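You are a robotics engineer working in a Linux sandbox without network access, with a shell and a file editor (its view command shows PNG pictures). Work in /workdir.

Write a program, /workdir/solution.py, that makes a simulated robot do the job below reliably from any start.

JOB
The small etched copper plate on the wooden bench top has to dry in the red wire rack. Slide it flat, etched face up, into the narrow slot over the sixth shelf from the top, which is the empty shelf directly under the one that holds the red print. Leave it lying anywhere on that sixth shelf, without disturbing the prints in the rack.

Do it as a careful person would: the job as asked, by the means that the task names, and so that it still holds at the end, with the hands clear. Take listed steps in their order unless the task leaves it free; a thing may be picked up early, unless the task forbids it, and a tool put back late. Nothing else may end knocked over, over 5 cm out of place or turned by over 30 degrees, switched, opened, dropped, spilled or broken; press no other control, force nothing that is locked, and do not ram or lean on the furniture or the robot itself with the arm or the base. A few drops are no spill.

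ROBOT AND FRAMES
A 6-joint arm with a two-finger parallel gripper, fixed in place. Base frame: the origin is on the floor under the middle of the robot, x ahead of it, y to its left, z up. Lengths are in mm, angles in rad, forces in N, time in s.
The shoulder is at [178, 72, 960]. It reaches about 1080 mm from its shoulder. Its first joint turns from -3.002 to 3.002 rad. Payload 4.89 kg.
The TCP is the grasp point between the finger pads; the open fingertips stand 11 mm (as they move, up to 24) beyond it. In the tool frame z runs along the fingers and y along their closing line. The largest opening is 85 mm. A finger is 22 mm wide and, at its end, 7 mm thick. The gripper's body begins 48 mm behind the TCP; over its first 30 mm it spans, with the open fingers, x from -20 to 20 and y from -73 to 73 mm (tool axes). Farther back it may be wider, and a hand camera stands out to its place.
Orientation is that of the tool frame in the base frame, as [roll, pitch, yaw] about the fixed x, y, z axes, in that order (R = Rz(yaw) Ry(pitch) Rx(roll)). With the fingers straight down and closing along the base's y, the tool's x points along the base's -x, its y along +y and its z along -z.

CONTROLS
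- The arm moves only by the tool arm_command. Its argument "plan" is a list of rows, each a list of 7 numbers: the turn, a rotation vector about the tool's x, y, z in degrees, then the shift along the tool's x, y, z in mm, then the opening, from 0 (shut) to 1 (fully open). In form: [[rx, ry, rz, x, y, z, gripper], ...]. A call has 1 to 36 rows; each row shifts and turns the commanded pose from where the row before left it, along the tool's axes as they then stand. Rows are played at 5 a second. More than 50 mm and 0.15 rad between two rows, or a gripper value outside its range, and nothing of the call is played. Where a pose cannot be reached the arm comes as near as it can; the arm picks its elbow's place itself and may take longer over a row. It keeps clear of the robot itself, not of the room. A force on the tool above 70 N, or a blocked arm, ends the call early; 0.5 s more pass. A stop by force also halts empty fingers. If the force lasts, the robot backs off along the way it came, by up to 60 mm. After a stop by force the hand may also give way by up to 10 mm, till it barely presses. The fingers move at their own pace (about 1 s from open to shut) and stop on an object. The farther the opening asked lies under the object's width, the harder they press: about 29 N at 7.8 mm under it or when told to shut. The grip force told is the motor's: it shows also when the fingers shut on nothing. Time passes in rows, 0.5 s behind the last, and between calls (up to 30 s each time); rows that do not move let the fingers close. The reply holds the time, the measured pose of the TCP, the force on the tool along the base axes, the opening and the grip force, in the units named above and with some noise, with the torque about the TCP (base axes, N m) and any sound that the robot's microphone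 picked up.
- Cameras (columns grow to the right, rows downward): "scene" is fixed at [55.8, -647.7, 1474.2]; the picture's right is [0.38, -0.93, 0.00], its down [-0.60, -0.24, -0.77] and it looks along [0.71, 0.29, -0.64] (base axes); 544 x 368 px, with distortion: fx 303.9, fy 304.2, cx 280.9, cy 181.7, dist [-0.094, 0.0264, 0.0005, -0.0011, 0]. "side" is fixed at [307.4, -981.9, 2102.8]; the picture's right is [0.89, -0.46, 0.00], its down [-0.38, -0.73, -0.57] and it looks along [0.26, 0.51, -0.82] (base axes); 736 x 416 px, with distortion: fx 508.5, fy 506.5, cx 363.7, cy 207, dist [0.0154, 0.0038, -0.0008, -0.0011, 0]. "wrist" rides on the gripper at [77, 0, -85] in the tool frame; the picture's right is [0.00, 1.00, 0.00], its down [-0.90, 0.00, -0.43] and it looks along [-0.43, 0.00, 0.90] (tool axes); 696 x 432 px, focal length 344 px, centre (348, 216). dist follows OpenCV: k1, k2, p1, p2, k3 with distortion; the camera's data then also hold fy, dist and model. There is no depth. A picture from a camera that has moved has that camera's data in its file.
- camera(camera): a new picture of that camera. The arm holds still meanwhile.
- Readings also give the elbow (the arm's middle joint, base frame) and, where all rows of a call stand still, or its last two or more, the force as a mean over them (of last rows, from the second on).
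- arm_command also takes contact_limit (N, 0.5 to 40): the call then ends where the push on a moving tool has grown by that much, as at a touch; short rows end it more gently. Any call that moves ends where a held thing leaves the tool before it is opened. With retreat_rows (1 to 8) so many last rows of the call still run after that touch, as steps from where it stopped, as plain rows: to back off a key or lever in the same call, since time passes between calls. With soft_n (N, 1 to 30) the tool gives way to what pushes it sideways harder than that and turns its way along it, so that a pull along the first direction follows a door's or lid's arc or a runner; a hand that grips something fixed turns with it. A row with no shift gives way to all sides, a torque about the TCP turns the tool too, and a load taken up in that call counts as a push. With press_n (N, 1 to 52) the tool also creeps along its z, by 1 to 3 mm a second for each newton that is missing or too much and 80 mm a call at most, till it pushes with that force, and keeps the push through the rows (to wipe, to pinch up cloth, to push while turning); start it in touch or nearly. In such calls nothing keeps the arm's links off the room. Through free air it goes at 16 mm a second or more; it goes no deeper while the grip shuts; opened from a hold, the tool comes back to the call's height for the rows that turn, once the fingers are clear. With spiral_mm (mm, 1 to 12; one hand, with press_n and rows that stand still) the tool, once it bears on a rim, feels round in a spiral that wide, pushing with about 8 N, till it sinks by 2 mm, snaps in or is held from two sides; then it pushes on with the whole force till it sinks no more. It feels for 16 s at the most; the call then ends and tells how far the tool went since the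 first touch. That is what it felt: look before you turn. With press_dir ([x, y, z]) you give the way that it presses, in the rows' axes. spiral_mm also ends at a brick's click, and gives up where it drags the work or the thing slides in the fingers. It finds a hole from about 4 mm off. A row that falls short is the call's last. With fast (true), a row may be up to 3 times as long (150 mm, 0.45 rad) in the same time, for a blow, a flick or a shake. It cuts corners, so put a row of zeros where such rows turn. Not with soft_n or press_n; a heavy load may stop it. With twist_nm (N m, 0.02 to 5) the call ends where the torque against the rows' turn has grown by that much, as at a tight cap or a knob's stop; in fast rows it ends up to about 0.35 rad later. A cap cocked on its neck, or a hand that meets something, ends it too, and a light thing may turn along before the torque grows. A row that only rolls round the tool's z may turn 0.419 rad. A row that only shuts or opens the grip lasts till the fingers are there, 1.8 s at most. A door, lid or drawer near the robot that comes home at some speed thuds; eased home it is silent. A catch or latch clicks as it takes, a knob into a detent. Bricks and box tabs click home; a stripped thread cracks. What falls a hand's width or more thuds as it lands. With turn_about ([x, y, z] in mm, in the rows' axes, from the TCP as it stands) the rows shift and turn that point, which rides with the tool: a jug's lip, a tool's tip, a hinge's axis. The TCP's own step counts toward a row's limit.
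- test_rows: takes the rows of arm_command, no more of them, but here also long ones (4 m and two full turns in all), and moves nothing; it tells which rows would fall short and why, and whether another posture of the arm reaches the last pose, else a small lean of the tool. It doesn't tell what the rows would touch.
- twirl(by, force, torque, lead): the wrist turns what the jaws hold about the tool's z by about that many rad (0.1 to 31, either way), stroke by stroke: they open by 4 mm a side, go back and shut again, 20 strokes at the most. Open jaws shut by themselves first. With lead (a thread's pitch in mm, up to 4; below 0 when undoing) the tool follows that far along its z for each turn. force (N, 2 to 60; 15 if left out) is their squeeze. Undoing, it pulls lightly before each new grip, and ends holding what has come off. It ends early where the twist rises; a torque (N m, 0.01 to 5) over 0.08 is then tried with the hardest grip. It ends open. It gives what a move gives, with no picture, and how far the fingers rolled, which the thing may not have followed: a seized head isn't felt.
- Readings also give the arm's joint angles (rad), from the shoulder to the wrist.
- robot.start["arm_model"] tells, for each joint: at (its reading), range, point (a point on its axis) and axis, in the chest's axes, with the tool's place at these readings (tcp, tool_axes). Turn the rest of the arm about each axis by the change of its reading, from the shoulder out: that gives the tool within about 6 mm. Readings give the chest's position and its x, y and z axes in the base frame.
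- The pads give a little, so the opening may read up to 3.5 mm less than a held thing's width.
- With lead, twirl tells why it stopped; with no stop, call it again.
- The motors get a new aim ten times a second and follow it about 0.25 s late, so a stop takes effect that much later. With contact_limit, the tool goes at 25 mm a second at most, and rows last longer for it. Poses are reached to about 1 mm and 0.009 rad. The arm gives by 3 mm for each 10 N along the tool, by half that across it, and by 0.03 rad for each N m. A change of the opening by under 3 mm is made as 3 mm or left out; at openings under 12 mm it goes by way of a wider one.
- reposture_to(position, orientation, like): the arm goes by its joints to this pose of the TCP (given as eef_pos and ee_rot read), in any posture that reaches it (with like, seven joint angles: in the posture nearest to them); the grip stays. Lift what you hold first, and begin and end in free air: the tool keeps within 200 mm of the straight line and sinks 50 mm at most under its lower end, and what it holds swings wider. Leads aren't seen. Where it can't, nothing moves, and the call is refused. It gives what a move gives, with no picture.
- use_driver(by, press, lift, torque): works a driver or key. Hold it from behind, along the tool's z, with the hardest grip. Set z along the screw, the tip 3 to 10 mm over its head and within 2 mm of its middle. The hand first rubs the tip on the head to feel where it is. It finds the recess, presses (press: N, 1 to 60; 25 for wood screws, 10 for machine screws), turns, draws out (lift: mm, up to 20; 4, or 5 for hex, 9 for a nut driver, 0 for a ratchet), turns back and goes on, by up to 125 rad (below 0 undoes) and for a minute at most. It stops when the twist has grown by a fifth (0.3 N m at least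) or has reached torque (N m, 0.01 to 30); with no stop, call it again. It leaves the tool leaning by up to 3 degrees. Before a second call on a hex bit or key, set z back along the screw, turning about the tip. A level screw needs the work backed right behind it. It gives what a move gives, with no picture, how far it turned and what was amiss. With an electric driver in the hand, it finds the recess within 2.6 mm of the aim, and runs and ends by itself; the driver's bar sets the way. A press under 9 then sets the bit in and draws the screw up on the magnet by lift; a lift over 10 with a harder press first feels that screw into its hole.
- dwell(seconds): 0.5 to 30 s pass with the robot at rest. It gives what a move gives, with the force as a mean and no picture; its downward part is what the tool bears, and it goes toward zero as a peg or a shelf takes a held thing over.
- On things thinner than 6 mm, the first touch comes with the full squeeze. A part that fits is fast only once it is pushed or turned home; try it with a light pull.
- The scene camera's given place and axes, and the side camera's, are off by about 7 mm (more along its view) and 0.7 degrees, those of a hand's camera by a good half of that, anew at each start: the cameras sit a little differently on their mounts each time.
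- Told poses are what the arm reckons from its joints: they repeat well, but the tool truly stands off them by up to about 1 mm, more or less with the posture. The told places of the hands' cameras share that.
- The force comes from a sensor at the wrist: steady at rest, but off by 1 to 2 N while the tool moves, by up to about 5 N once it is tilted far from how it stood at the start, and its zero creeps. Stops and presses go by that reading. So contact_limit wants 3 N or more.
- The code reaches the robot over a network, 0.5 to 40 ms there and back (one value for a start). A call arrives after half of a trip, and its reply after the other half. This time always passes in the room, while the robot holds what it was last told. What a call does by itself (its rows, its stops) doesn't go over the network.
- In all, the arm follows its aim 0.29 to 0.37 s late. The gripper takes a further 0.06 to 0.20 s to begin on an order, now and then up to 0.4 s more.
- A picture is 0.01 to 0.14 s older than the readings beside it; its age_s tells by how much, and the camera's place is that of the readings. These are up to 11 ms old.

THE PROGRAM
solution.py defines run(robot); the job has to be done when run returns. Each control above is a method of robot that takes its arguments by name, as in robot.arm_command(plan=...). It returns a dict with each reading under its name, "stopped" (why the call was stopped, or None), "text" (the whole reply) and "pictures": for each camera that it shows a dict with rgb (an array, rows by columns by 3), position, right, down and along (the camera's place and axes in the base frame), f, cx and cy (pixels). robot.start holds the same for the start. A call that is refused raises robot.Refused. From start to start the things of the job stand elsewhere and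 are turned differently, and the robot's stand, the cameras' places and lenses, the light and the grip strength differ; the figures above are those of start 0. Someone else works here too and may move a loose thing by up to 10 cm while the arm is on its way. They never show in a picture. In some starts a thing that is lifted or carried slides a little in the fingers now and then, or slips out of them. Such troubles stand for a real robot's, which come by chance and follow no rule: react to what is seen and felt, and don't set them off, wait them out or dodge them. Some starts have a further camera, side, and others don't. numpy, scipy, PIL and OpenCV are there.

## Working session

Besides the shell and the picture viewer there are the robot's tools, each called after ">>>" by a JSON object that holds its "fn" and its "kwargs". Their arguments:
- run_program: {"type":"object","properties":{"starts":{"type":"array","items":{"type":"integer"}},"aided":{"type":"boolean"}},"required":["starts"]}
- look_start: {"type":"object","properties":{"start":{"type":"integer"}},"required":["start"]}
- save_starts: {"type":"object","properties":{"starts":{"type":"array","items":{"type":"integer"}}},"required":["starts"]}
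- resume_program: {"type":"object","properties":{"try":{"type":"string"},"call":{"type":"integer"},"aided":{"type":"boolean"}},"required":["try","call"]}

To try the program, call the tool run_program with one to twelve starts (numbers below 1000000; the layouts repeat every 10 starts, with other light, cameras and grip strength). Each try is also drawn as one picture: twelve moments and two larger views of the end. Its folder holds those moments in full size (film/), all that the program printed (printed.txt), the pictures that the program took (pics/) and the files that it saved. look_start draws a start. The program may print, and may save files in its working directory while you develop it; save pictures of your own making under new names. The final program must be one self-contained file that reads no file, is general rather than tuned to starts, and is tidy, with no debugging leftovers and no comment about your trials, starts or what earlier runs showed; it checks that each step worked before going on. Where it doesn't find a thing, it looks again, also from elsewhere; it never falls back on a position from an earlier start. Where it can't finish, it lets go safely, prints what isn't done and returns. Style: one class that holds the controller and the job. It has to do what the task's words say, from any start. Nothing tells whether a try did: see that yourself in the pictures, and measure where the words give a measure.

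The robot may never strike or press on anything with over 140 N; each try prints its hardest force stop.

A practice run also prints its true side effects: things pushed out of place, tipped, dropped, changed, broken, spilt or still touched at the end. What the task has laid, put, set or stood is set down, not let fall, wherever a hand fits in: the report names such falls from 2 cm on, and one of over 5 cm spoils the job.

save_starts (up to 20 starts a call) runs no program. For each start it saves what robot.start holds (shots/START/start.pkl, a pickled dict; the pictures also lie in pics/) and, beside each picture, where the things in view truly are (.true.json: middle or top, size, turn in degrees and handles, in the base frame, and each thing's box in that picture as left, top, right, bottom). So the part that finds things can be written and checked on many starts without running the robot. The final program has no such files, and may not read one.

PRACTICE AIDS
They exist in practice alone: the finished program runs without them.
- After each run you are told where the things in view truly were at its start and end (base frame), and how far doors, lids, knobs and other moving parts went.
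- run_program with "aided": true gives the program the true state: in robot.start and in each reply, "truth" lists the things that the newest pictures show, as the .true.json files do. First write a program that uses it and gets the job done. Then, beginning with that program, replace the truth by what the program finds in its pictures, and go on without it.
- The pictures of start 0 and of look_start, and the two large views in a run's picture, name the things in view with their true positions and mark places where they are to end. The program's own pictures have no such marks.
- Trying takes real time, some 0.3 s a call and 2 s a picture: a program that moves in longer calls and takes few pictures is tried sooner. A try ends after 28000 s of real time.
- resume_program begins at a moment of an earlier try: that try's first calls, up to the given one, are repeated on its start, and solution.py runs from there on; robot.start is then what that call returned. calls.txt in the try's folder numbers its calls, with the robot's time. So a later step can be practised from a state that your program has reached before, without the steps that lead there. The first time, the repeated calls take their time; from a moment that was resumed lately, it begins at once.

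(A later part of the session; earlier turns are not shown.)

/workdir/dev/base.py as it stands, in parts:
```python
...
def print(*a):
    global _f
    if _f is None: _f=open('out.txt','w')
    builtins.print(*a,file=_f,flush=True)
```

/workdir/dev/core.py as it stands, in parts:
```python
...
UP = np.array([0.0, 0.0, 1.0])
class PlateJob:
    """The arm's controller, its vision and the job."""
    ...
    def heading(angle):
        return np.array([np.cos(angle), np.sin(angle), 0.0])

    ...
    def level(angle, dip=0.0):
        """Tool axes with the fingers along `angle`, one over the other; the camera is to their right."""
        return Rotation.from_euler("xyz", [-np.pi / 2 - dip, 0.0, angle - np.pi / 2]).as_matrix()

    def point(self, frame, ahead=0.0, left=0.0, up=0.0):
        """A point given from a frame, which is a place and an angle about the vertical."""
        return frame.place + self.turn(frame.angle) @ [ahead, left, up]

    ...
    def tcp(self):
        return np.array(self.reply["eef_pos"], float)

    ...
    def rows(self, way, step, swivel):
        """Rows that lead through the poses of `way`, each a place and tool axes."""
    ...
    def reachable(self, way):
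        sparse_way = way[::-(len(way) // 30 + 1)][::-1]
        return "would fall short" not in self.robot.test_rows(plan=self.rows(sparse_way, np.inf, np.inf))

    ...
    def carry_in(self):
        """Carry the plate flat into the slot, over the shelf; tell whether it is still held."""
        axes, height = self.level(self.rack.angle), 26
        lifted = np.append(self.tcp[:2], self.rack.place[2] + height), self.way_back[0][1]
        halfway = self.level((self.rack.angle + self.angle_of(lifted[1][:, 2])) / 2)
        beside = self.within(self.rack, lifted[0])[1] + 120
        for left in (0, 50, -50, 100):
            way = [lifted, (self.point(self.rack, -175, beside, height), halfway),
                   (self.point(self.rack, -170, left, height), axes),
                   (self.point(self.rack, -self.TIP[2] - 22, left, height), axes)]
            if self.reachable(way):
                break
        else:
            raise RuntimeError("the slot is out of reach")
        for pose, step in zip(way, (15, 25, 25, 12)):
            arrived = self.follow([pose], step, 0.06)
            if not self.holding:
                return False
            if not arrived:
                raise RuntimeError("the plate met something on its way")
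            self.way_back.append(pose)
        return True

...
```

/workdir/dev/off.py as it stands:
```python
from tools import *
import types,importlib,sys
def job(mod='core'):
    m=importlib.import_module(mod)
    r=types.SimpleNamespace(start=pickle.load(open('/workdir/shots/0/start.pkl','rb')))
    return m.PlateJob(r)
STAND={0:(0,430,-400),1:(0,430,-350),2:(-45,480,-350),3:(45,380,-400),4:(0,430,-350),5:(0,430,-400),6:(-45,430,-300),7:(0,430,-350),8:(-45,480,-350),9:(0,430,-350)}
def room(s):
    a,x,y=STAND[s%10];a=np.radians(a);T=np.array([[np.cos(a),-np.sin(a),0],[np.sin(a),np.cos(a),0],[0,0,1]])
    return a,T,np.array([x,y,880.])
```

```bash
cd /workdir; sed -n 310,485p dev/core.py
```

```text
        feet = np.multiply(views[0]["position"], [1, 1, 0]) + np.arange(180, 800, 2.0)[:, None] * normal
        return SimpleNamespace(place=max(feet, key=agreement), angle=facing)

    def bar_ridges(self, views, front, heights, across, change):
        """How much redder each point of the front plane is than those over and under it, by view.

        `change` moves the plane back, turns it and slants its rows, each by so many mm at the rack's side.
        """
        sideways = self.turn(front.angle) @ [-change[1] / 250, 1, -change[2] / 250]
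        points = self.point(front, change[0]) + heights[:, None, None] * UP + across[None, :, None] * sideways
        ridges = []
        for view in views:
            redness, seen = self.sample(view, points, "redness")
            redness = ndimage.gaussian_filter(redness, 1)
            ridge = redness - np.maximum(np.roll(redness, 6, 0), np.roll(redness, -6, 0))
            ridges.append(np.ma.array(np.minimum(ridge, 0.4), mask=~seen))
        return np.ma.stack(ridges, 1)

    def measure_rack(self, views, bearing):
        """A frame in the middle of the upper outer edge of the wanted shelf, facing into the rack."""
        front = self.rack_front(views, bearing)
        heights, across = np.arange(1800, 600, -2.0), np.arange(-450, 450, 6.0)

        def blur(change):
            ridges = self.bar_ridges(views, front, heights, across, change)
            return -np.linalg.norm(ridges.filled(0).sum((1, 2)).clip(0))

        change = optimize.minimize(blur, np.zeros(3), method="Nelder-Mead", options=dict(
            initial_simplex=np.vstack([np.diag([10, 10, 3]), np.zeros(3)]) - 1, xatol=0.3, fatol=1)).x
        ridges = self.bar_ridges(views, front, heights, across, change)
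        counts = (ridges > 0.1).filled(False).sum((1, 2))
        rows = signal.find_peaks(counts, height=0.5 * counts.max(), distance=25)[0]
        if len(rows) < 3:
            return None
        span = ndimage.median_filter((ridges[rows] > 0.08).mean((0, 1)).filled(0), 7) > 0.4
        if span.sum() < 30:
            return None
        drops = heights[rows[0]] - heights[rows]
        step, top = np.polyfit(np.round(drops / np.median(np.diff(drops))), heights[rows], 1)
        ridges = ridges[..., span]
        strength = np.ma.masked_where(ridges.count(2) < 0.3 * span.sum(), np.ma.median(ridges, 2))

        def bar_at(height):
            near = strength[abs(heights - height) < 6].compressed()
            return near.max() if len(near) else np.nan

        while bar_at(top - step) > 0.05:
            top -= step
        shelves = top + step * np.arange(self.SHELF_NUMBER)
        if not (bar_at(top - step) < 0.035 and all(bar_at(height) > 0.05 for height in shelves)):
            return None
        front = SimpleNamespace(place=self.point(front, change[0]), angle=front.angle + change[1] / 250)
        ends = across[span][[0, -1]]
        return SimpleNamespace(place=self.point(front, -self.BAR_RADIUS, ends.mean(), shelves[-1] + self.BAR_RADIUS),
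                               angle=front.angle, width=np.ptp(ends))

    def find_rack(self):
        """Look round for the rack and count its shelves; give the pictures of the surroundings."""
        if np.hypot(*(self.tcp - self.pivot)[:2]) > 520:
            self.swing(self.lookout(self.bearing, radius, self.tcp[2], 0.3) for radius in (500, 580))
        for bearings in ((-0.8, 0.0, 0.8), (-1.4, -0.4, 0.4, 1.2)):
            around = [self.snap() for bearing in sorted(bearings, reverse=self.bearing > 0)
                      if self.swing(self.lookout(bearing * share, 390, 1170, 0.45) for share in (1, 0.85, 0.7))]
            bearing = self.rack_bearing(around)
            if bearing is None:
                continue
            for aside, lift in ((0.0, 0), (0.15, 30), (-0.15, -20)):
                views = [self.snap() for height, lean in ((1130, 1.13), (1235, 1.13), (1330, 1.33))
                         if self.swing(self.lookout(bearing + aside, radius, height + lift, lean)
                                       for radius in (400, 430))]
                self.swing([self.lookout(bearing, 400, 1130, 0.45)])
                self.rack = self.measure_rack(views, bearing) if len(views) == 3 else None
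                if self.rack:
                    return around
        raise RuntimeError("the rack's shelves were not found")

    # ----------------------------------------------- finding bench and plate

    def corner_fit(self, views, centre, reach, cell, angle):
        """The best fit for the near left corner of a bright, yellowish top that lies level with `centre`."""
        points, run = self.grid(centre, reach, cell, angle), int(150 / cell)
        steps, counts, wood = 0, 0.0, 0
        for view in views:
            colour, seen = self.sample(view, points)
            light = ndimage.gaussian_filter(colour[..., :2].mean(-1), 0.7)
            seen = ndimage.binary_erosion(seen, iterations=2)
            steps += seen * np.tanh(3 * np.array(np.gradient(light)) * [[[1]], [[-1]]])
            wood += seen * np.clip(self.tints(colour)[1] / 0.2, 0, 1)
            counts += seen
        steps = steps / np.maximum(counts, 1.5)
        front = self.shifted(ndimage.uniform_filter1d(steps[0], 2 * run, 1, mode="constant"), -run, 1)
        end = self.shifted(ndimage.uniform_filter1d(steps[1], 2 * run, 0, mode="constant"), run, 0)
        wood = ndimage.uniform_filter(wood, run) / np.maximum(ndimage.uniform_filter(counts, run), 0.1)
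        wood = self.shifted(self.shifted(wood, run // 2, 0), -run // 2, 1)
        return self.peak(np.sqrt(front.clip(0) * end.clip(0)) * wood, points, angle)

    def outline_fit(self, views, centre, reach, cell, angle):
        """The best fit for the plate's outline, level with `centre` and with its short side along `angle`."""
        points, half = self.grid(centre, reach, cell, angle), np.round(self.PLATE / 2 / cell).astype(int)
        steps, counts, copper = 0, 0, 0
        for view in views:
            colour, seen = self.sample(view, points)
            slopes = np.linalg.norm(np.gradient(cv2.GaussianBlur(colour, (0, 0), 0.7), cell, axis=(0, 1)), axis=-1)
            steps += seen * np.tanh(15 * (slopes - slopes[::-1]).clip(0))
            counts += seen
            red = self.tints(colour)[0]
            usual = np.median(red[seen]) if seen.any() else 0
            copper = np.maximum(copper, seen * np.clip((red - usual) / 0.15, 0, 1))
        steps = steps / np.maximum(counts, 1)
        sides = []
        for axis in (0, 1):
            line = ndimage.uniform_filter1d(steps[axis], 2 * half[1 - axis] - 3, 1 - axis, mode="constant")
            sides += [self.shifted(line, sign * half[axis], axis) for sign in (1, -1)]
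        copper = ndimage.uniform_filter(copper, 2 * half - 3)
        return self.peak(np.prod(np.add(sides, 0.02), 0) ** 0.25 * np.clip(0.5 + 2 * copper, 0, 1), points, angle)

    def plate_in(self, views, centre, reach):
        """The best fit for the plate at any turn, with its face level with `centre` and within `reach` of it."""
        rough = self.best(self.outline_fit(views, centre, reach + 90, 2.5, angle)
                          for angle in np.arange(0, np.pi, 0.06))
        return self.best(self.outline_fit(views, rough.place, 110, 1, rough.angle + turn)
                         for turn in np.linspace(-0.045, 0.045, 7))

    def raised_points(self, views, centre):
        """Points over the bench top on whose height the views agree."""
        flat, heights = self.grid(centre, 330, 2, self.bench.angle), np.arange(0, 141, 4.0)

        def detail(view, points):
            colour, seen = self.sample(view, points)
            fine = cv2.GaussianBlur(colour, (0, 0), 0.6) - cv2.GaussianBlur(colour, (0, 0), 2.5)
            return seen[..., None] * fine / (np.linalg.norm(fine, axis=-1, keepdims=True) + 0.04)

        def overlap(first, second):
            return cv2.GaussianBlur(np.einsum("ijk,ijk->ij", first, second), (0, 0), 3)

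        def likeness(first, second):
            return 2 * overlap(first, second) / (overlap(first, first) + overlap(second, second) + 0.06)

        clouds = []
        for view in views:
            own, rise = detail(view, flat), (view["position"] - flat) / (view["position"][2] - centre[2])
            scores = np.array([np.sort([likeness(own, detail(other, flat + height * rise))
                                        for other in views if other is not view], 0)[-2:].mean(0)
                               for height in heights])
            found = heights[scores.argmax(0)]
            sure = (scores.max(0) > np.maximum(scores[:3].max(0) + 0.3, 0.6)) & (found > 12) & (found < heights[-1])
            points = (flat + found[..., None] * rise)[ndimage.binary_opening(sure, iterations=2)]
            clouds.append(np.unique(np.round(points / 6) * 6, axis=0))
        cloud = np.vstack(clouds)
        sightings = sum(spatial.KDTree(other).query(cloud)[0] < 10 for other in clouds if len(other))
        return np.unique(cloud[np.broadcast_to(sightings, len(cloud)) > 1], axis=0)

    def find_bench(self, views):
        """Find roughly the corner of the bench that is next to the rack."""
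        towards_rack = self.angle_of(self.rack.place - self.pivot)
        beside = self.point(self.rack, 0, -500, -self.rack.place[2])
        for aside in (0.85, 1.15, 0.6):
            if self.swing(self.lookout(towards_rack - aside, radius, 1130, 0.3) for radius in (450, 520)):
                views.append(self.snap())
            self.bench = self.best(self.corner_fit(views, beside + height * UP, 600, 6, self.rack.angle)
                                   for height in range(750, 1001, 25))
            if self.bench.score > 0.38:
                return
        raise RuntimeError("the bench was not found")

    def overhead(self, ahead, left, height):
        """Poses that put the camera at a height over a spot of the bench, the most upright first."""
        for lean in (0.05, 0.25, 0.45):
            for lower in (0, 40):
                axes = self.hanging(self.bench.angle - np.pi / 4, lean)
                yield self.point(self.bench, ahead, left, height - lower - self.bench.place[2]) - axes @ self.CAMERA, axes

    def find_plate(self):
        """Look over the bench from several sides: measure its corner, the plate and what else stands there."""
        spots = np.array([[0, -25, 1270], [10, -170, 1245], [150, -40, 1245], [90, -120, 1200]])
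```

```bash
cd /workdir; cat dev/kin2.py; cat dev/t_ik2.py; ls runs/005_start5 runs/006_start5; cat runs/005_start5/printed.txt | cut -c1-200 | head -80
```

```text
class Kin:
    def __init__(s,start):
        M=start['arm_model']; J=[0,1,3,4,5,6]; s.J=J
        s.at=np.array(M['at'])[J]; s.rng=np.array(M['range'])[J]; c=np.array(start['chest position'])
        s.pt=np.array(M['point'])[J]+c; s.ax=np.array([unit(M['axis'][j]) for j in J]); s.tcp=np.array(M['tcp'])+c; s.TA=np.array(M['tool_axes']).T
    def fk(s,q):
        R=np.eye(3);t=np.zeros(3);P=[];A=[]
        for i in range(6):
            P.append(R@s.pt[i]+t);A.append(R@s.ax[i])
            S=cv2.Rodrigues(s.ax[i]*(q[i]-s.at[i]))[0]
            t=R@(s.pt[i]-S@s.pt[i])+t;R=R@S
        return R@s.tcp+t,R@s.TA,np.array(P),np.array(A)
    def ik(s,p,R,q,n=80):
        q=np.array(q,float)
        for _ in range(n):
            t,S,P,A=s.fk(q)
            e=np.r_[(p-t)/200,Rot.from_matrix(R@S.T).as_rotvec()]
            if np.abs(e).max()<1e-4:return q
            Jm=np.vstack([np.cross(A,t-P).T/200,A.T])
            dq=Jm.T@np.linalg.solve(Jm@Jm.T+1e-4*np.eye(6),e)
            q+=dq*min(1,.3/np.abs(dq).max())
def side(h,pitch=0): 
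    return frame([np.cos(h)*np.cos(pitch),np.sin(h)*np.cos(pitch),-np.sin(pitch)],[np.sin(h),-np.cos(h),0])
def jmove(b,k,q,tag='jmove'):
    p,R,_,_=k.fk(q)
    b.last=b.r.reposture_to(position=p.tolist(),orientation=Rot.from_matrix(R).as_euler('xyz').tolist(),like=np.insert(q,2,0).tolist()); b.show(tag)
def plate(b,cam='wrist'):
    d=b.pic(cam)
    for t in d['truth']:
        if t['name']=='etched plate': return np.array(t['centre']),t['yaw']
from off import *
from scipy.spatial.transform import Rotation as Rot
def unit(v): v=np.asarray(v,float); return v/np.linalg.norm(v)
exec(open('kin2.py').read().split('def side')[0])
np.set_printoptions(precision=2,suppress=True,linewidth=170)
j=job(); k=Kin(j.robot.start); UP=np.array([0,0,1.])
import types
st=types.SimpleNamespace(place=j.pivot,angle=-1.5)
A=k.ik(j.point(st,320,134,1060),j.hanging(-1.5),[-1.5,-.6,2.3,1.7,1.57,0]);print(A)
M=k.ik(j.point(st,220,134,1200)+242*j.heading(-.3),j.level(-.3),[-1.5,-.6,2.3,.1,-.4,1.57]);print(M)
a,b=k.fk(A)[0],k.fk(M)[0]
for t in np.linspace(0,1,6):
    p=k.fk(A+t*(M-A))[0]; print(p,np.linalg.norm(np.cross(p-a,unit(b-a))))
runs/005_start5:
calls.txt
film
film.png
log.pkl
pics
printed.txt
solution.py

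runs/006_start5:
calls.txt
film
film.png
log.pkl
pics
printed.txt
solution.py
 t 2.7 p [540.0, -560.5, 1000.2] r [3.14, -0.001, -3.14] F [0.1, 0.6, -0.8] T [-0.13, 0.02, 0.0] w 0.0 23.2 q [-1.045, 0.6, 0.0, 1.143, 1.742, 1.571, -1.045]  
   truth [566.0, -555.0, 881.0] -118.0 0 [880.0, 883.0]
 t 3.8 p [565.9, -555.0, 915.0] r [3.14, -0.001, -3.14] F [0.1, 0.3, -0.1] T [-0.06, 0.0, 0.0] w 0.0 23.6 q [-1.011, 0.688, 0.0, 1.223, 1.909, 1.571, -1.012]  
 t 4.9 p [565.8, -555.0, 914.9] r [3.14, 0.0, -3.14] F [0.4, 0.3, -0.2] T [-0.06, 0.06, 0.0] w 0.0 23.7 q [-1.011, 0.688, 0.0, 1.225, 1.911, 1.571, -1.012]  
   truth [566.0, -555.0, 881.0] -118.0 0 [880.0, 883.0]
touch t 6.3 p [565.9, -555.0, 906.2] r [3.14, 0.0, -3.14] F [0.7, 0.4, 0.8] T [-0.09, 0.07, 0.02] w 0.0 18.9 q [-1.011, 0.695, 0.0, 1.236, 1.93, 1.571, -1.012] STOP stopped in row 5: the force on the 
press t 7.8 p [565.9, -555.0, 906.1] r [-3.139, 0.002, -3.14] F [-0.6, 2.6, 11.9] T [-0.04, 0.14, 0.01] w 0.0 19.0 q [-1.011, 0.695, 0.0, 1.237, 1.934, 1.571, -1.012]  
   truth [566.0, -555.0, 881.0] -118.0 0 [880.0, 883.0]
drag t 11.6 p [448.6, -541.4, 906.0] r [-3.136, 0.005, -3.14] F [6.0, -1.3, 12.3] T [-0.03, 0.07, 0.01] w 0.0 19.0 q [-1.152, 0.504, 0.0, 1.557, 2.066, 1.569, -1.154]  
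   truth [450.0, -541.0, 881.0] -118.0 0 [880.0, 883.0]
up t 12.7 p [446.2, -540.0, 980.3] r [-3.135, 0.005, -3.14] F [0.0, -0.1, -0.8] T [0.01, 0.01, -0.02] w 0.0 23.6 q [-1.154, 0.429, 0.0, 1.466, 1.902, 1.569, -1.155]  
   truth [450.0, -541.0, 881.0] -118.0 0 [880.0, 883.0]
up t 14.4 p [446.4, -541.0, 1179.5] r [-3.136, -0.004, -3.14] F [-0.6, -0.1, -0.8] T [0.0, -0.07, 0.01] w 85.1 0.0 q [-1.152, 0.4, 0.0, 0.993, 1.395, 1.576, -1.154]  
   truth [450.0, -541.0, 881.0] -118.0 0 [880.0, 883.0]
[-1.82  0.01  2.02  0.46 -0.19  1.57]
jmove t 18.3 p [321.8, -481.3, 1111.4] r [-1.572, 0.0, -2.007] F [3.0, -3.4, 2.7] T [0.22, 0.41, 0.28] w 85.1 0.0 q [-1.819, 0.014, 0.0, 2.012, 0.445, -0.188, 1.559]  
   truth [450.0, -541.0, 881.0] -118.0 0 [880.0, 883.0]
   truth [450.0, -541.0, 881.0] -118.0 0 [880.0, 883.0]
   truth [450.0, -541.0, 881.0] -118.0 0 [880.0, 883.0]
pre t 19.9 p [322.8, -481.0, 941.5] r [-1.567, -0.003, -2.002] F [3.1, -3.2, 2.9] T [0.22, 0.44, 0.27] w 26.1 0.0 q [-1.817, 0.319, 0.0, 2.218, 0.986, -0.187, 1.587]  
   truth [450.0, -541.0, 881.0] -118.0 0 [880.0, 883.0]
pre t 20.9 p [322.2, -481.4, 880.8] r [-1.569, 0.005, -2.012] F [3.4, -3.4, 3.1] T [0.25, 0.45, 0.26] w 26.1 0.0 q [-1.817, 0.475, 0.0, 2.244, 1.155, -0.195, 1.583]  
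   truth [450.0, -541.0, 881.0] -118.0 0 [880.0, 883.0]
   truth [450.0, -541.0, 881.0] -118.0 0 [880.0, 883.0]
   truth [450.0, -541.0, 881.0] -118.0 0 [880.0, 883.0]
near t 22.7 p [389.4, -513.6, 881.1] r [-1.571, -0.004, -2.011] F [2.3, -2.7, 2.6] T [0.21, 0.41, 0.23] w 26.1 0.0 q [-1.628, 0.534, 0.0, 2.11, 1.075, -0.38, 1.569]  
   truth [450.0, -541.0, 881.0] -118.0 0 [880.0, 883.0]
edge t 25.3 p [404.5, -519.3, 881.6] r [-1.573, -0.004, -2.009] F [2.5, -2.9, 2.6] T [0.19, 0.43, 0.19] w 26.1 0.0 q [-1.592, 0.548, 0.0, 2.08, 1.054, -0.417, 1.566] STOP stopped in row 11: the force 
   truth [450.0, -541.0, 881.0] -118.0 0 [880.0, 883.0]
expected [ 403.6  -519.36  881.2 ]
back t 26.2 p [401.9, -518.2, 881.5] r [-1.572, 0.007, -2.0] F [3.1, -3.2, 2.0] T [0.17, 0.32, 0.26] w 26.1 0.0 q [-1.6, 0.546, 0.0, 2.08, 1.051, -0.4, 1.573]  
dwell t 27.2 p [401.9, -518.3, 881.5] r [-1.572, 0.007, -2.0] F [2.6, -3.6, 2.2] T [0.19, 0.36, 0.35] w 26.1 0.0 q [-1.6, 0.546, 0.0, 2.08, 1.052, -0.4, 1.573]  
shut t 28.9 p [401.9, -518.2, 881.2] r [-1.574, 0.004, -2.0] F [2.9, -3.6, 2.1] T [0.12, 0.4, 0.33] w 3.3 24.9 q [-1.6, 0.548, 0.0, 2.079, 1.049, -0.4, 1.569]  
dwell t 29.9 p [401.9, -518.3, 881.2] r [-1.574, 0.004, -2.0] F [2.8, -3.3, 2.2] T [0.13, 0.42, 0.31] w 2.6 24.6 q [-1.6, 0.548, 0.0, 2.079, 1.049, -0.4, 1.567]  
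   truth [450.0, -541.0, 882.0] -118.0 0 [880.0, 883.0]
lift t 31.4 p [401.6, -518.0, 900.9] r [-1.573, 0.002, -2.007] F [2.8, -3.3, -1.7] T [0.24, 0.45, 0.27] w 2.6 24.8 q [-1.599, 0.499, 0.0, 2.08, 1.004, -0.408, 1.567]  
dwell t 32.4 p [401.6, -518.0, 900.9] r [-1.573, 0.002, -2.007] F [2.3, -3.1, -2.0] T [0.22, 0.41, 0.27] w 2.6 24.0 q [-1.599, 0.499, 0.0, 2.08, 1.004, -0.408, 1.567]  
   truth [450.0, -541.0, 901.0] -119.0 1 [899.0, 903.0]
   truth [450.0, -541.0, 901.0] -119.0 1 [899.0, 903.0]
   truth [450.0, -541.0, 901.0] -119.0 1 [899.0, 903.0]
carry t 34.7 p [440.4, -400.2, 999.9] r [-1.571, 0.004, -2.007] F [3.0, -3.1, -0.9] T [0.27, 0.54, 0.25] w 2.6 24.6 q [-1.482, 0.094, 0.0, 2.285, 0.81, -0.525, 1.574]  
carry t 39.0 p [480.0, -50.1, 1008.2] r [-1.567, -0.01, -1.568] F [2.0, -4.2, -0.7] T [0.02, 0.63, 0.59] w 2.6 24.8 q [-1.087, -0.457, 0.0, 2.667, 0.646, -0.48, 1.567]  
dwell t 40.0 p [480.1, -50.1, 1008.5] r [-1.567, -0.01, -1.568] F [2.1, -3.9, -0.4] T [0.02, 0.68, 0.56] w 2.6 24.5 q [-1.087, -0.457, 0.0, 2.667, 0.644, -0.48, 1.567]  
   truth [534.0, -50.0, 1009.0] -93.0 1 [1006.0, 1011.0]
   truth [534.0, -50.0, 1009.0] -93.0 1 [1006.0, 1011.0]
   truth [534.0, -50.0, 1009.0] -93.0 1 [1006.0, 1011.0]
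insert t 43.9 p [630.4, -49.6, 1005.3] r [-1.575, 0.007, -1.576] F [1.9, -3.0, -1.2] T [0.02, 0.57, 0.42] w 2.6 25.0 q [-0.562, 0.065, 0.0, 2.295, 0.785, -1.014, 1.576]  
   truth [684.0, -51.0, 1005.0] -94.0 1 [1003.0, 1008.0]
   truth [684.0, -51.0, 1005.0] -94.0 1 [1003.0, 1008.0]
   truth [684.0, -51.0, 1005.0] -94.0 1 [1003.0, 1008.0]
```

```bash
cd /workdir; cat > dev/probe.py <<'EOF'

import re
def run(robot):
    j=PlateJob.__new__(PlateJob); j.robot=robot; j.reply=robot.start; j.opening=0.0; j.pivot=np.array([60.,0,0])
    for z,dip in ((980,0),(1006,0),(1050,0),(1040,0.21)):
        line=[]
        for rel in (-1.2,-0.9,-0.6,-0.3,0,0.2,0.4,0.55,0.7):
            b=-0.4
            ax=j.level(b+rel,dip)
            def pose(r): return (j.pivot+r*j.heading(b)+z*UP+242*ax[:,2],ax)
            way=[(j.tcp+[0,0,120],j.axes),pose(340),pose(136)]
            t=robot.test_rows(plan=j.rows(way,np.inf,np.inf))['text']
            m=re.search(r'row (\d)[^(]*\(row \d: (.*?); short by ([\d.]+) mm',t)
            line.append(f"{rel}:{136+float(m.group(3)):.0f}({m.group(1)},{m.group(2)[-12:]})" if m else f"{rel}:{t[:30]}")
        print(z,dip,*line)
EOF
cat dev/core.py dev/probe.py > solution.py; tail -12 runs/012_start50/calls.txt | cut -c1-150
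```

```text
76 95.5 s arm_command
77 96.5 s dwell
78 98.1 s arm_command
79 99.6 s arm_command
80 100.6 s dwell
81 100.6 s test_rows
82 100.7 s test_rows
83 100.7 s test_rows
84 100.7 s test_rows
85 101.8 s arm_command
86 103.2 s arm_command
87 105.3 s arm_command
```

>>> {"fn": "resume_program", "kwargs": {"try": "runs/012_start50", "call": 80}}

```text
start 50: the program ran to its end; ended at 101 s after 36 calls; force stops 0; side effects: etched plate is still touched; picture: runs/013_start50/film.png
truly, at the start (base frame, mm): etched plate middle [517.0, -641.0, 881.0], turned 64.0 degrees; drying rack sixth leaf top top [870.0, 20.0, 979.0], turned -90.0 degrees; mounted print middle [830.0, 22.0, 1150.0], turned -87.0 degrees; mounted print middle [830.0, -47.0, 1320.0], turned -88.0 degrees; drying rack third leaf middle [878.0, 20.0, 1230.0], turned to -0.0 degrees (shut 0.0, open 40.0); drying rack second leaf middle [878.0, 20.0, 1315.0], turned to -0.0 degrees (shut 0.0, open 40.0); drying rack fourth leaf middle [878.0, 20.0, 1145.0], turned to -0.0 degrees (shut 0.0, open 40.0); mounted print middle [830.0, -57.0, 1065.0], turned -83.0 degrees
truly, at the end (base frame, mm): etched plate middle [521.0, -416.0, 895.0], turned 64.0 degrees; ink dauber middle [690.0, -618.0, 934.0], turned -90.0 degrees; left hot plate heat dial middle [823.0, -555.0, 923.0], turned to 210.0 degrees (shut 210.0, open 0.0); black ink pot middle [690.0, -738.0, 900.0], turned -90.0 degrees
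truly, parts that move: drying rack third leaf turns from 0 (shut) to 40 (open) degrees: -0 at the start, -0 to -0 on the way, -0 at the end; drying rack second leaf turns from 0 (shut) to 40 (open) degrees: -0 at the start, -0 to -0 on the way, -0 at the end; drying rack fourth leaf turns from 0 (shut) to 40 (open) degrees: -0 at the start, -0 to -0 on the way, -0 at the end; drying rack fifth leaf turns from 0 (shut) to 40 (open) degrees: -0 at the start, -0 to -0 on the way, -0 at the end; drying rack sixth leaf turns from 0 (shut) to 40 (open) degrees: -0 at the start, -0 to -0 on the way, -0 at the end; drying rack first leaf turns from 0 (shut) to 40 (open) degrees: -0 at the start, -0 to -0 on the way, -0 at the end; left hot plate heat dial turns from 210 (shut) to 0 (open) degrees: 210 at the start, 210 to 210 on the way, 210 at the end; right hot plate heat dial turns from 210 (shut) to 0 (open) degrees: 210 at the start, 210 to 210 on the way, 210 at the end
980 0 -1.2:199(3,robot's body) -0.9:197(3,robot's body) -0.6:197(3,robot's body) -0.3:199(3,robot's body) 0:196(3,robot's body) 0.2:192(3,robot's body) 0.4:186(3,robot's body) 0.55:183(3,robot's body) 0.7:182(3,robot's body)
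1006 0 -1.2:193(3,robot's body) -0.9:193(3,robot's body) -0.6:193(3,robot's body) -0.3:193(3,robot's body) 0:190(3,robot's body) 0.2:184(3,robot's body) 0.4:179(3,robot's body) 0.55:178(3,robot's body) 0.7:176(3,robot's body)
1050 0 -1.2:174(3,robot's body) -0.9:174(3,robot's body) -0.6:173(3,robot's body) -0.3:171(3,robot's body) 0:163(3,robot's body) 0.2:159(3,robot's body) 0.4:158(3,robot's body) 0.55:158(3,robot's body) 0.7:158(3,robot's body)
1040 0.21 -1.2:177(3,robot's body) -0.9:177(3,robot's body) -0.6:178(3,robot's body) -0.3:174(3,robot's body) 0:167(3,robot's body) 0.2:165(3,robot's body) 0.4:167(3,robot's body) 0.55:170(3,robot's body) 0.7:177(3,robot's body)
```

```bash
cd /workdir; python3 - <<'EOF'
s=open('dev/core.py').read()
a=s.index('        axes, height = self.level(self.rack.angle), 26')
b=s.index('        for pose, step in zip(way, (15, 25, 25, 12)):')
s=s[:a]+'''        height = 32

        def before_rack(distance, left, turn):
            return self.point(self.rack, -distance, left, height), self.level(self.rack.angle + turn)

        lifted = np.append(self.tcp[:2], self.rack.place[2] + height), self.way_back[0][1]
        for left in (40, 0, 90, -50):
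            # The hand comes square to the rack only at the last, which keeps the wrist off the shoulder.
            way = [lifted, before_rack(170, -310, -1.0), before_rack(165, left - 70, -0.55),
                   before_rack(self.TIP[2] + 22, left, 0)]
            if self.reachable(way):
                break
        else:
            raise RuntimeError("the slot is out of reach")
'''+s[b:]
open('dev/core.py','w').write(s)
EOF
cat dev/core.py dev/hook.py > solution.py
```

```text
(no output)
```

>>> {"fn": "run_program", "kwargs": {"starts": [50], "aided": true}}

```text
start 50: the program ran to its end; ended at 293 s after 204 calls; force stops 0; side effects: none; picture: runs/014_start50/film.png
truly, at the start (base frame, mm): etched plate middle [517.0, -641.0, 881.0], turned 64.0 degrees; drying rack sixth leaf top top [870.0, 20.0, 979.0], turned -90.0 degrees; mounted print middle [830.0, 22.0, 1150.0], turned -87.0 degrees; mounted print middle [830.0, -47.0, 1320.0], turned -88.0 degrees; drying rack third leaf middle [878.0, 20.0, 1230.0], turned to -0.0 degrees (shut 0.0, open 40.0); drying rack second leaf middle [878.0, 20.0, 1315.0], turned to -0.0 degrees (shut 0.0, open 40.0); drying rack fourth leaf middle [878.0, 20.0, 1145.0], turned to -0.0 degrees (shut 0.0, open 40.0); mounted print middle [830.0, -57.0, 1065.0], turned -83.0 degrees
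truly, at the end (base frame, mm): etched plate middle [729.0, 66.0, 980.0], turned 152.0 degrees; mounted print middle [830.0, 71.0, 895.0], turned -96.0 degrees; mounted print middle [830.0, 22.0, 1150.0], turned -87.0 degrees; drying rack sixth leaf middle [878.0, 20.0, 975.0], turned to -0.0 degrees (shut 0.0, open 40.0); drying rack fifth leaf middle [878.0, 20.0, 1060.0], turned to -0.0 degrees (shut 0.0, open 40.0); mounted print middle [830.0, -57.0, 1065.0], turned -83.0 degrees; drying rack seventh leaf middle [878.0, 20.0, 890.0], turned to -0.0 degrees (shut 0.0, open 40.0); drying rack fourth leaf middle [878.0, 20.0, 1145.0], turned to -0.0 degrees (shut 0.0, open 40.0); drying rack eighth leaf middle [878.0, 20.0, 805.0], turned to -0.0 degrees (shut 0.0, open 40.0); drying rack third leaf middle [878.0, 20.0, 1230.0], turned to -0.0 degrees (shut 0.0, open 40.0)
truly, parts that move: drying rack third leaf turns from 0 (shut) to 40 (open) degrees: -0 at the start, -0 to -0 on the way, -0 at the end; drying rack second leaf turns from 0 (shut) to 40 (open) degrees: -0 at the start, -0 to -0 on the way, -0 at the end; drying rack fourth leaf turns from 0 (shut) to 40 (open) degrees: -0 at the start, -0 to -0 on the way, -0 at the end; drying rack fifth leaf turns from 0 (shut) to 40 (open) degrees: -0 at the start, -0 to -0 on the way, -0 at the end; drying rack sixth leaf turns from 0 (shut) to 40 (open) degrees: -0 at the start, -0 to -0 on the way, -0 at the end; drying rack first leaf turns from 0 (shut) to 40 (open) degrees: -0 at the start, -0 to -0 on the way, -0 at the end; left hot plate heat dial turns from 210 (shut) to 0 (open) degrees: 210 at the start, 210 to 210 on the way, 210 at the end; right hot plate heat dial turns from 210 (shut) to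 0 (open) degrees: 210 at the start, 210 to 210 on the way, 210 at the end
Not done: the plate does not lie wholly on the shelf.
```

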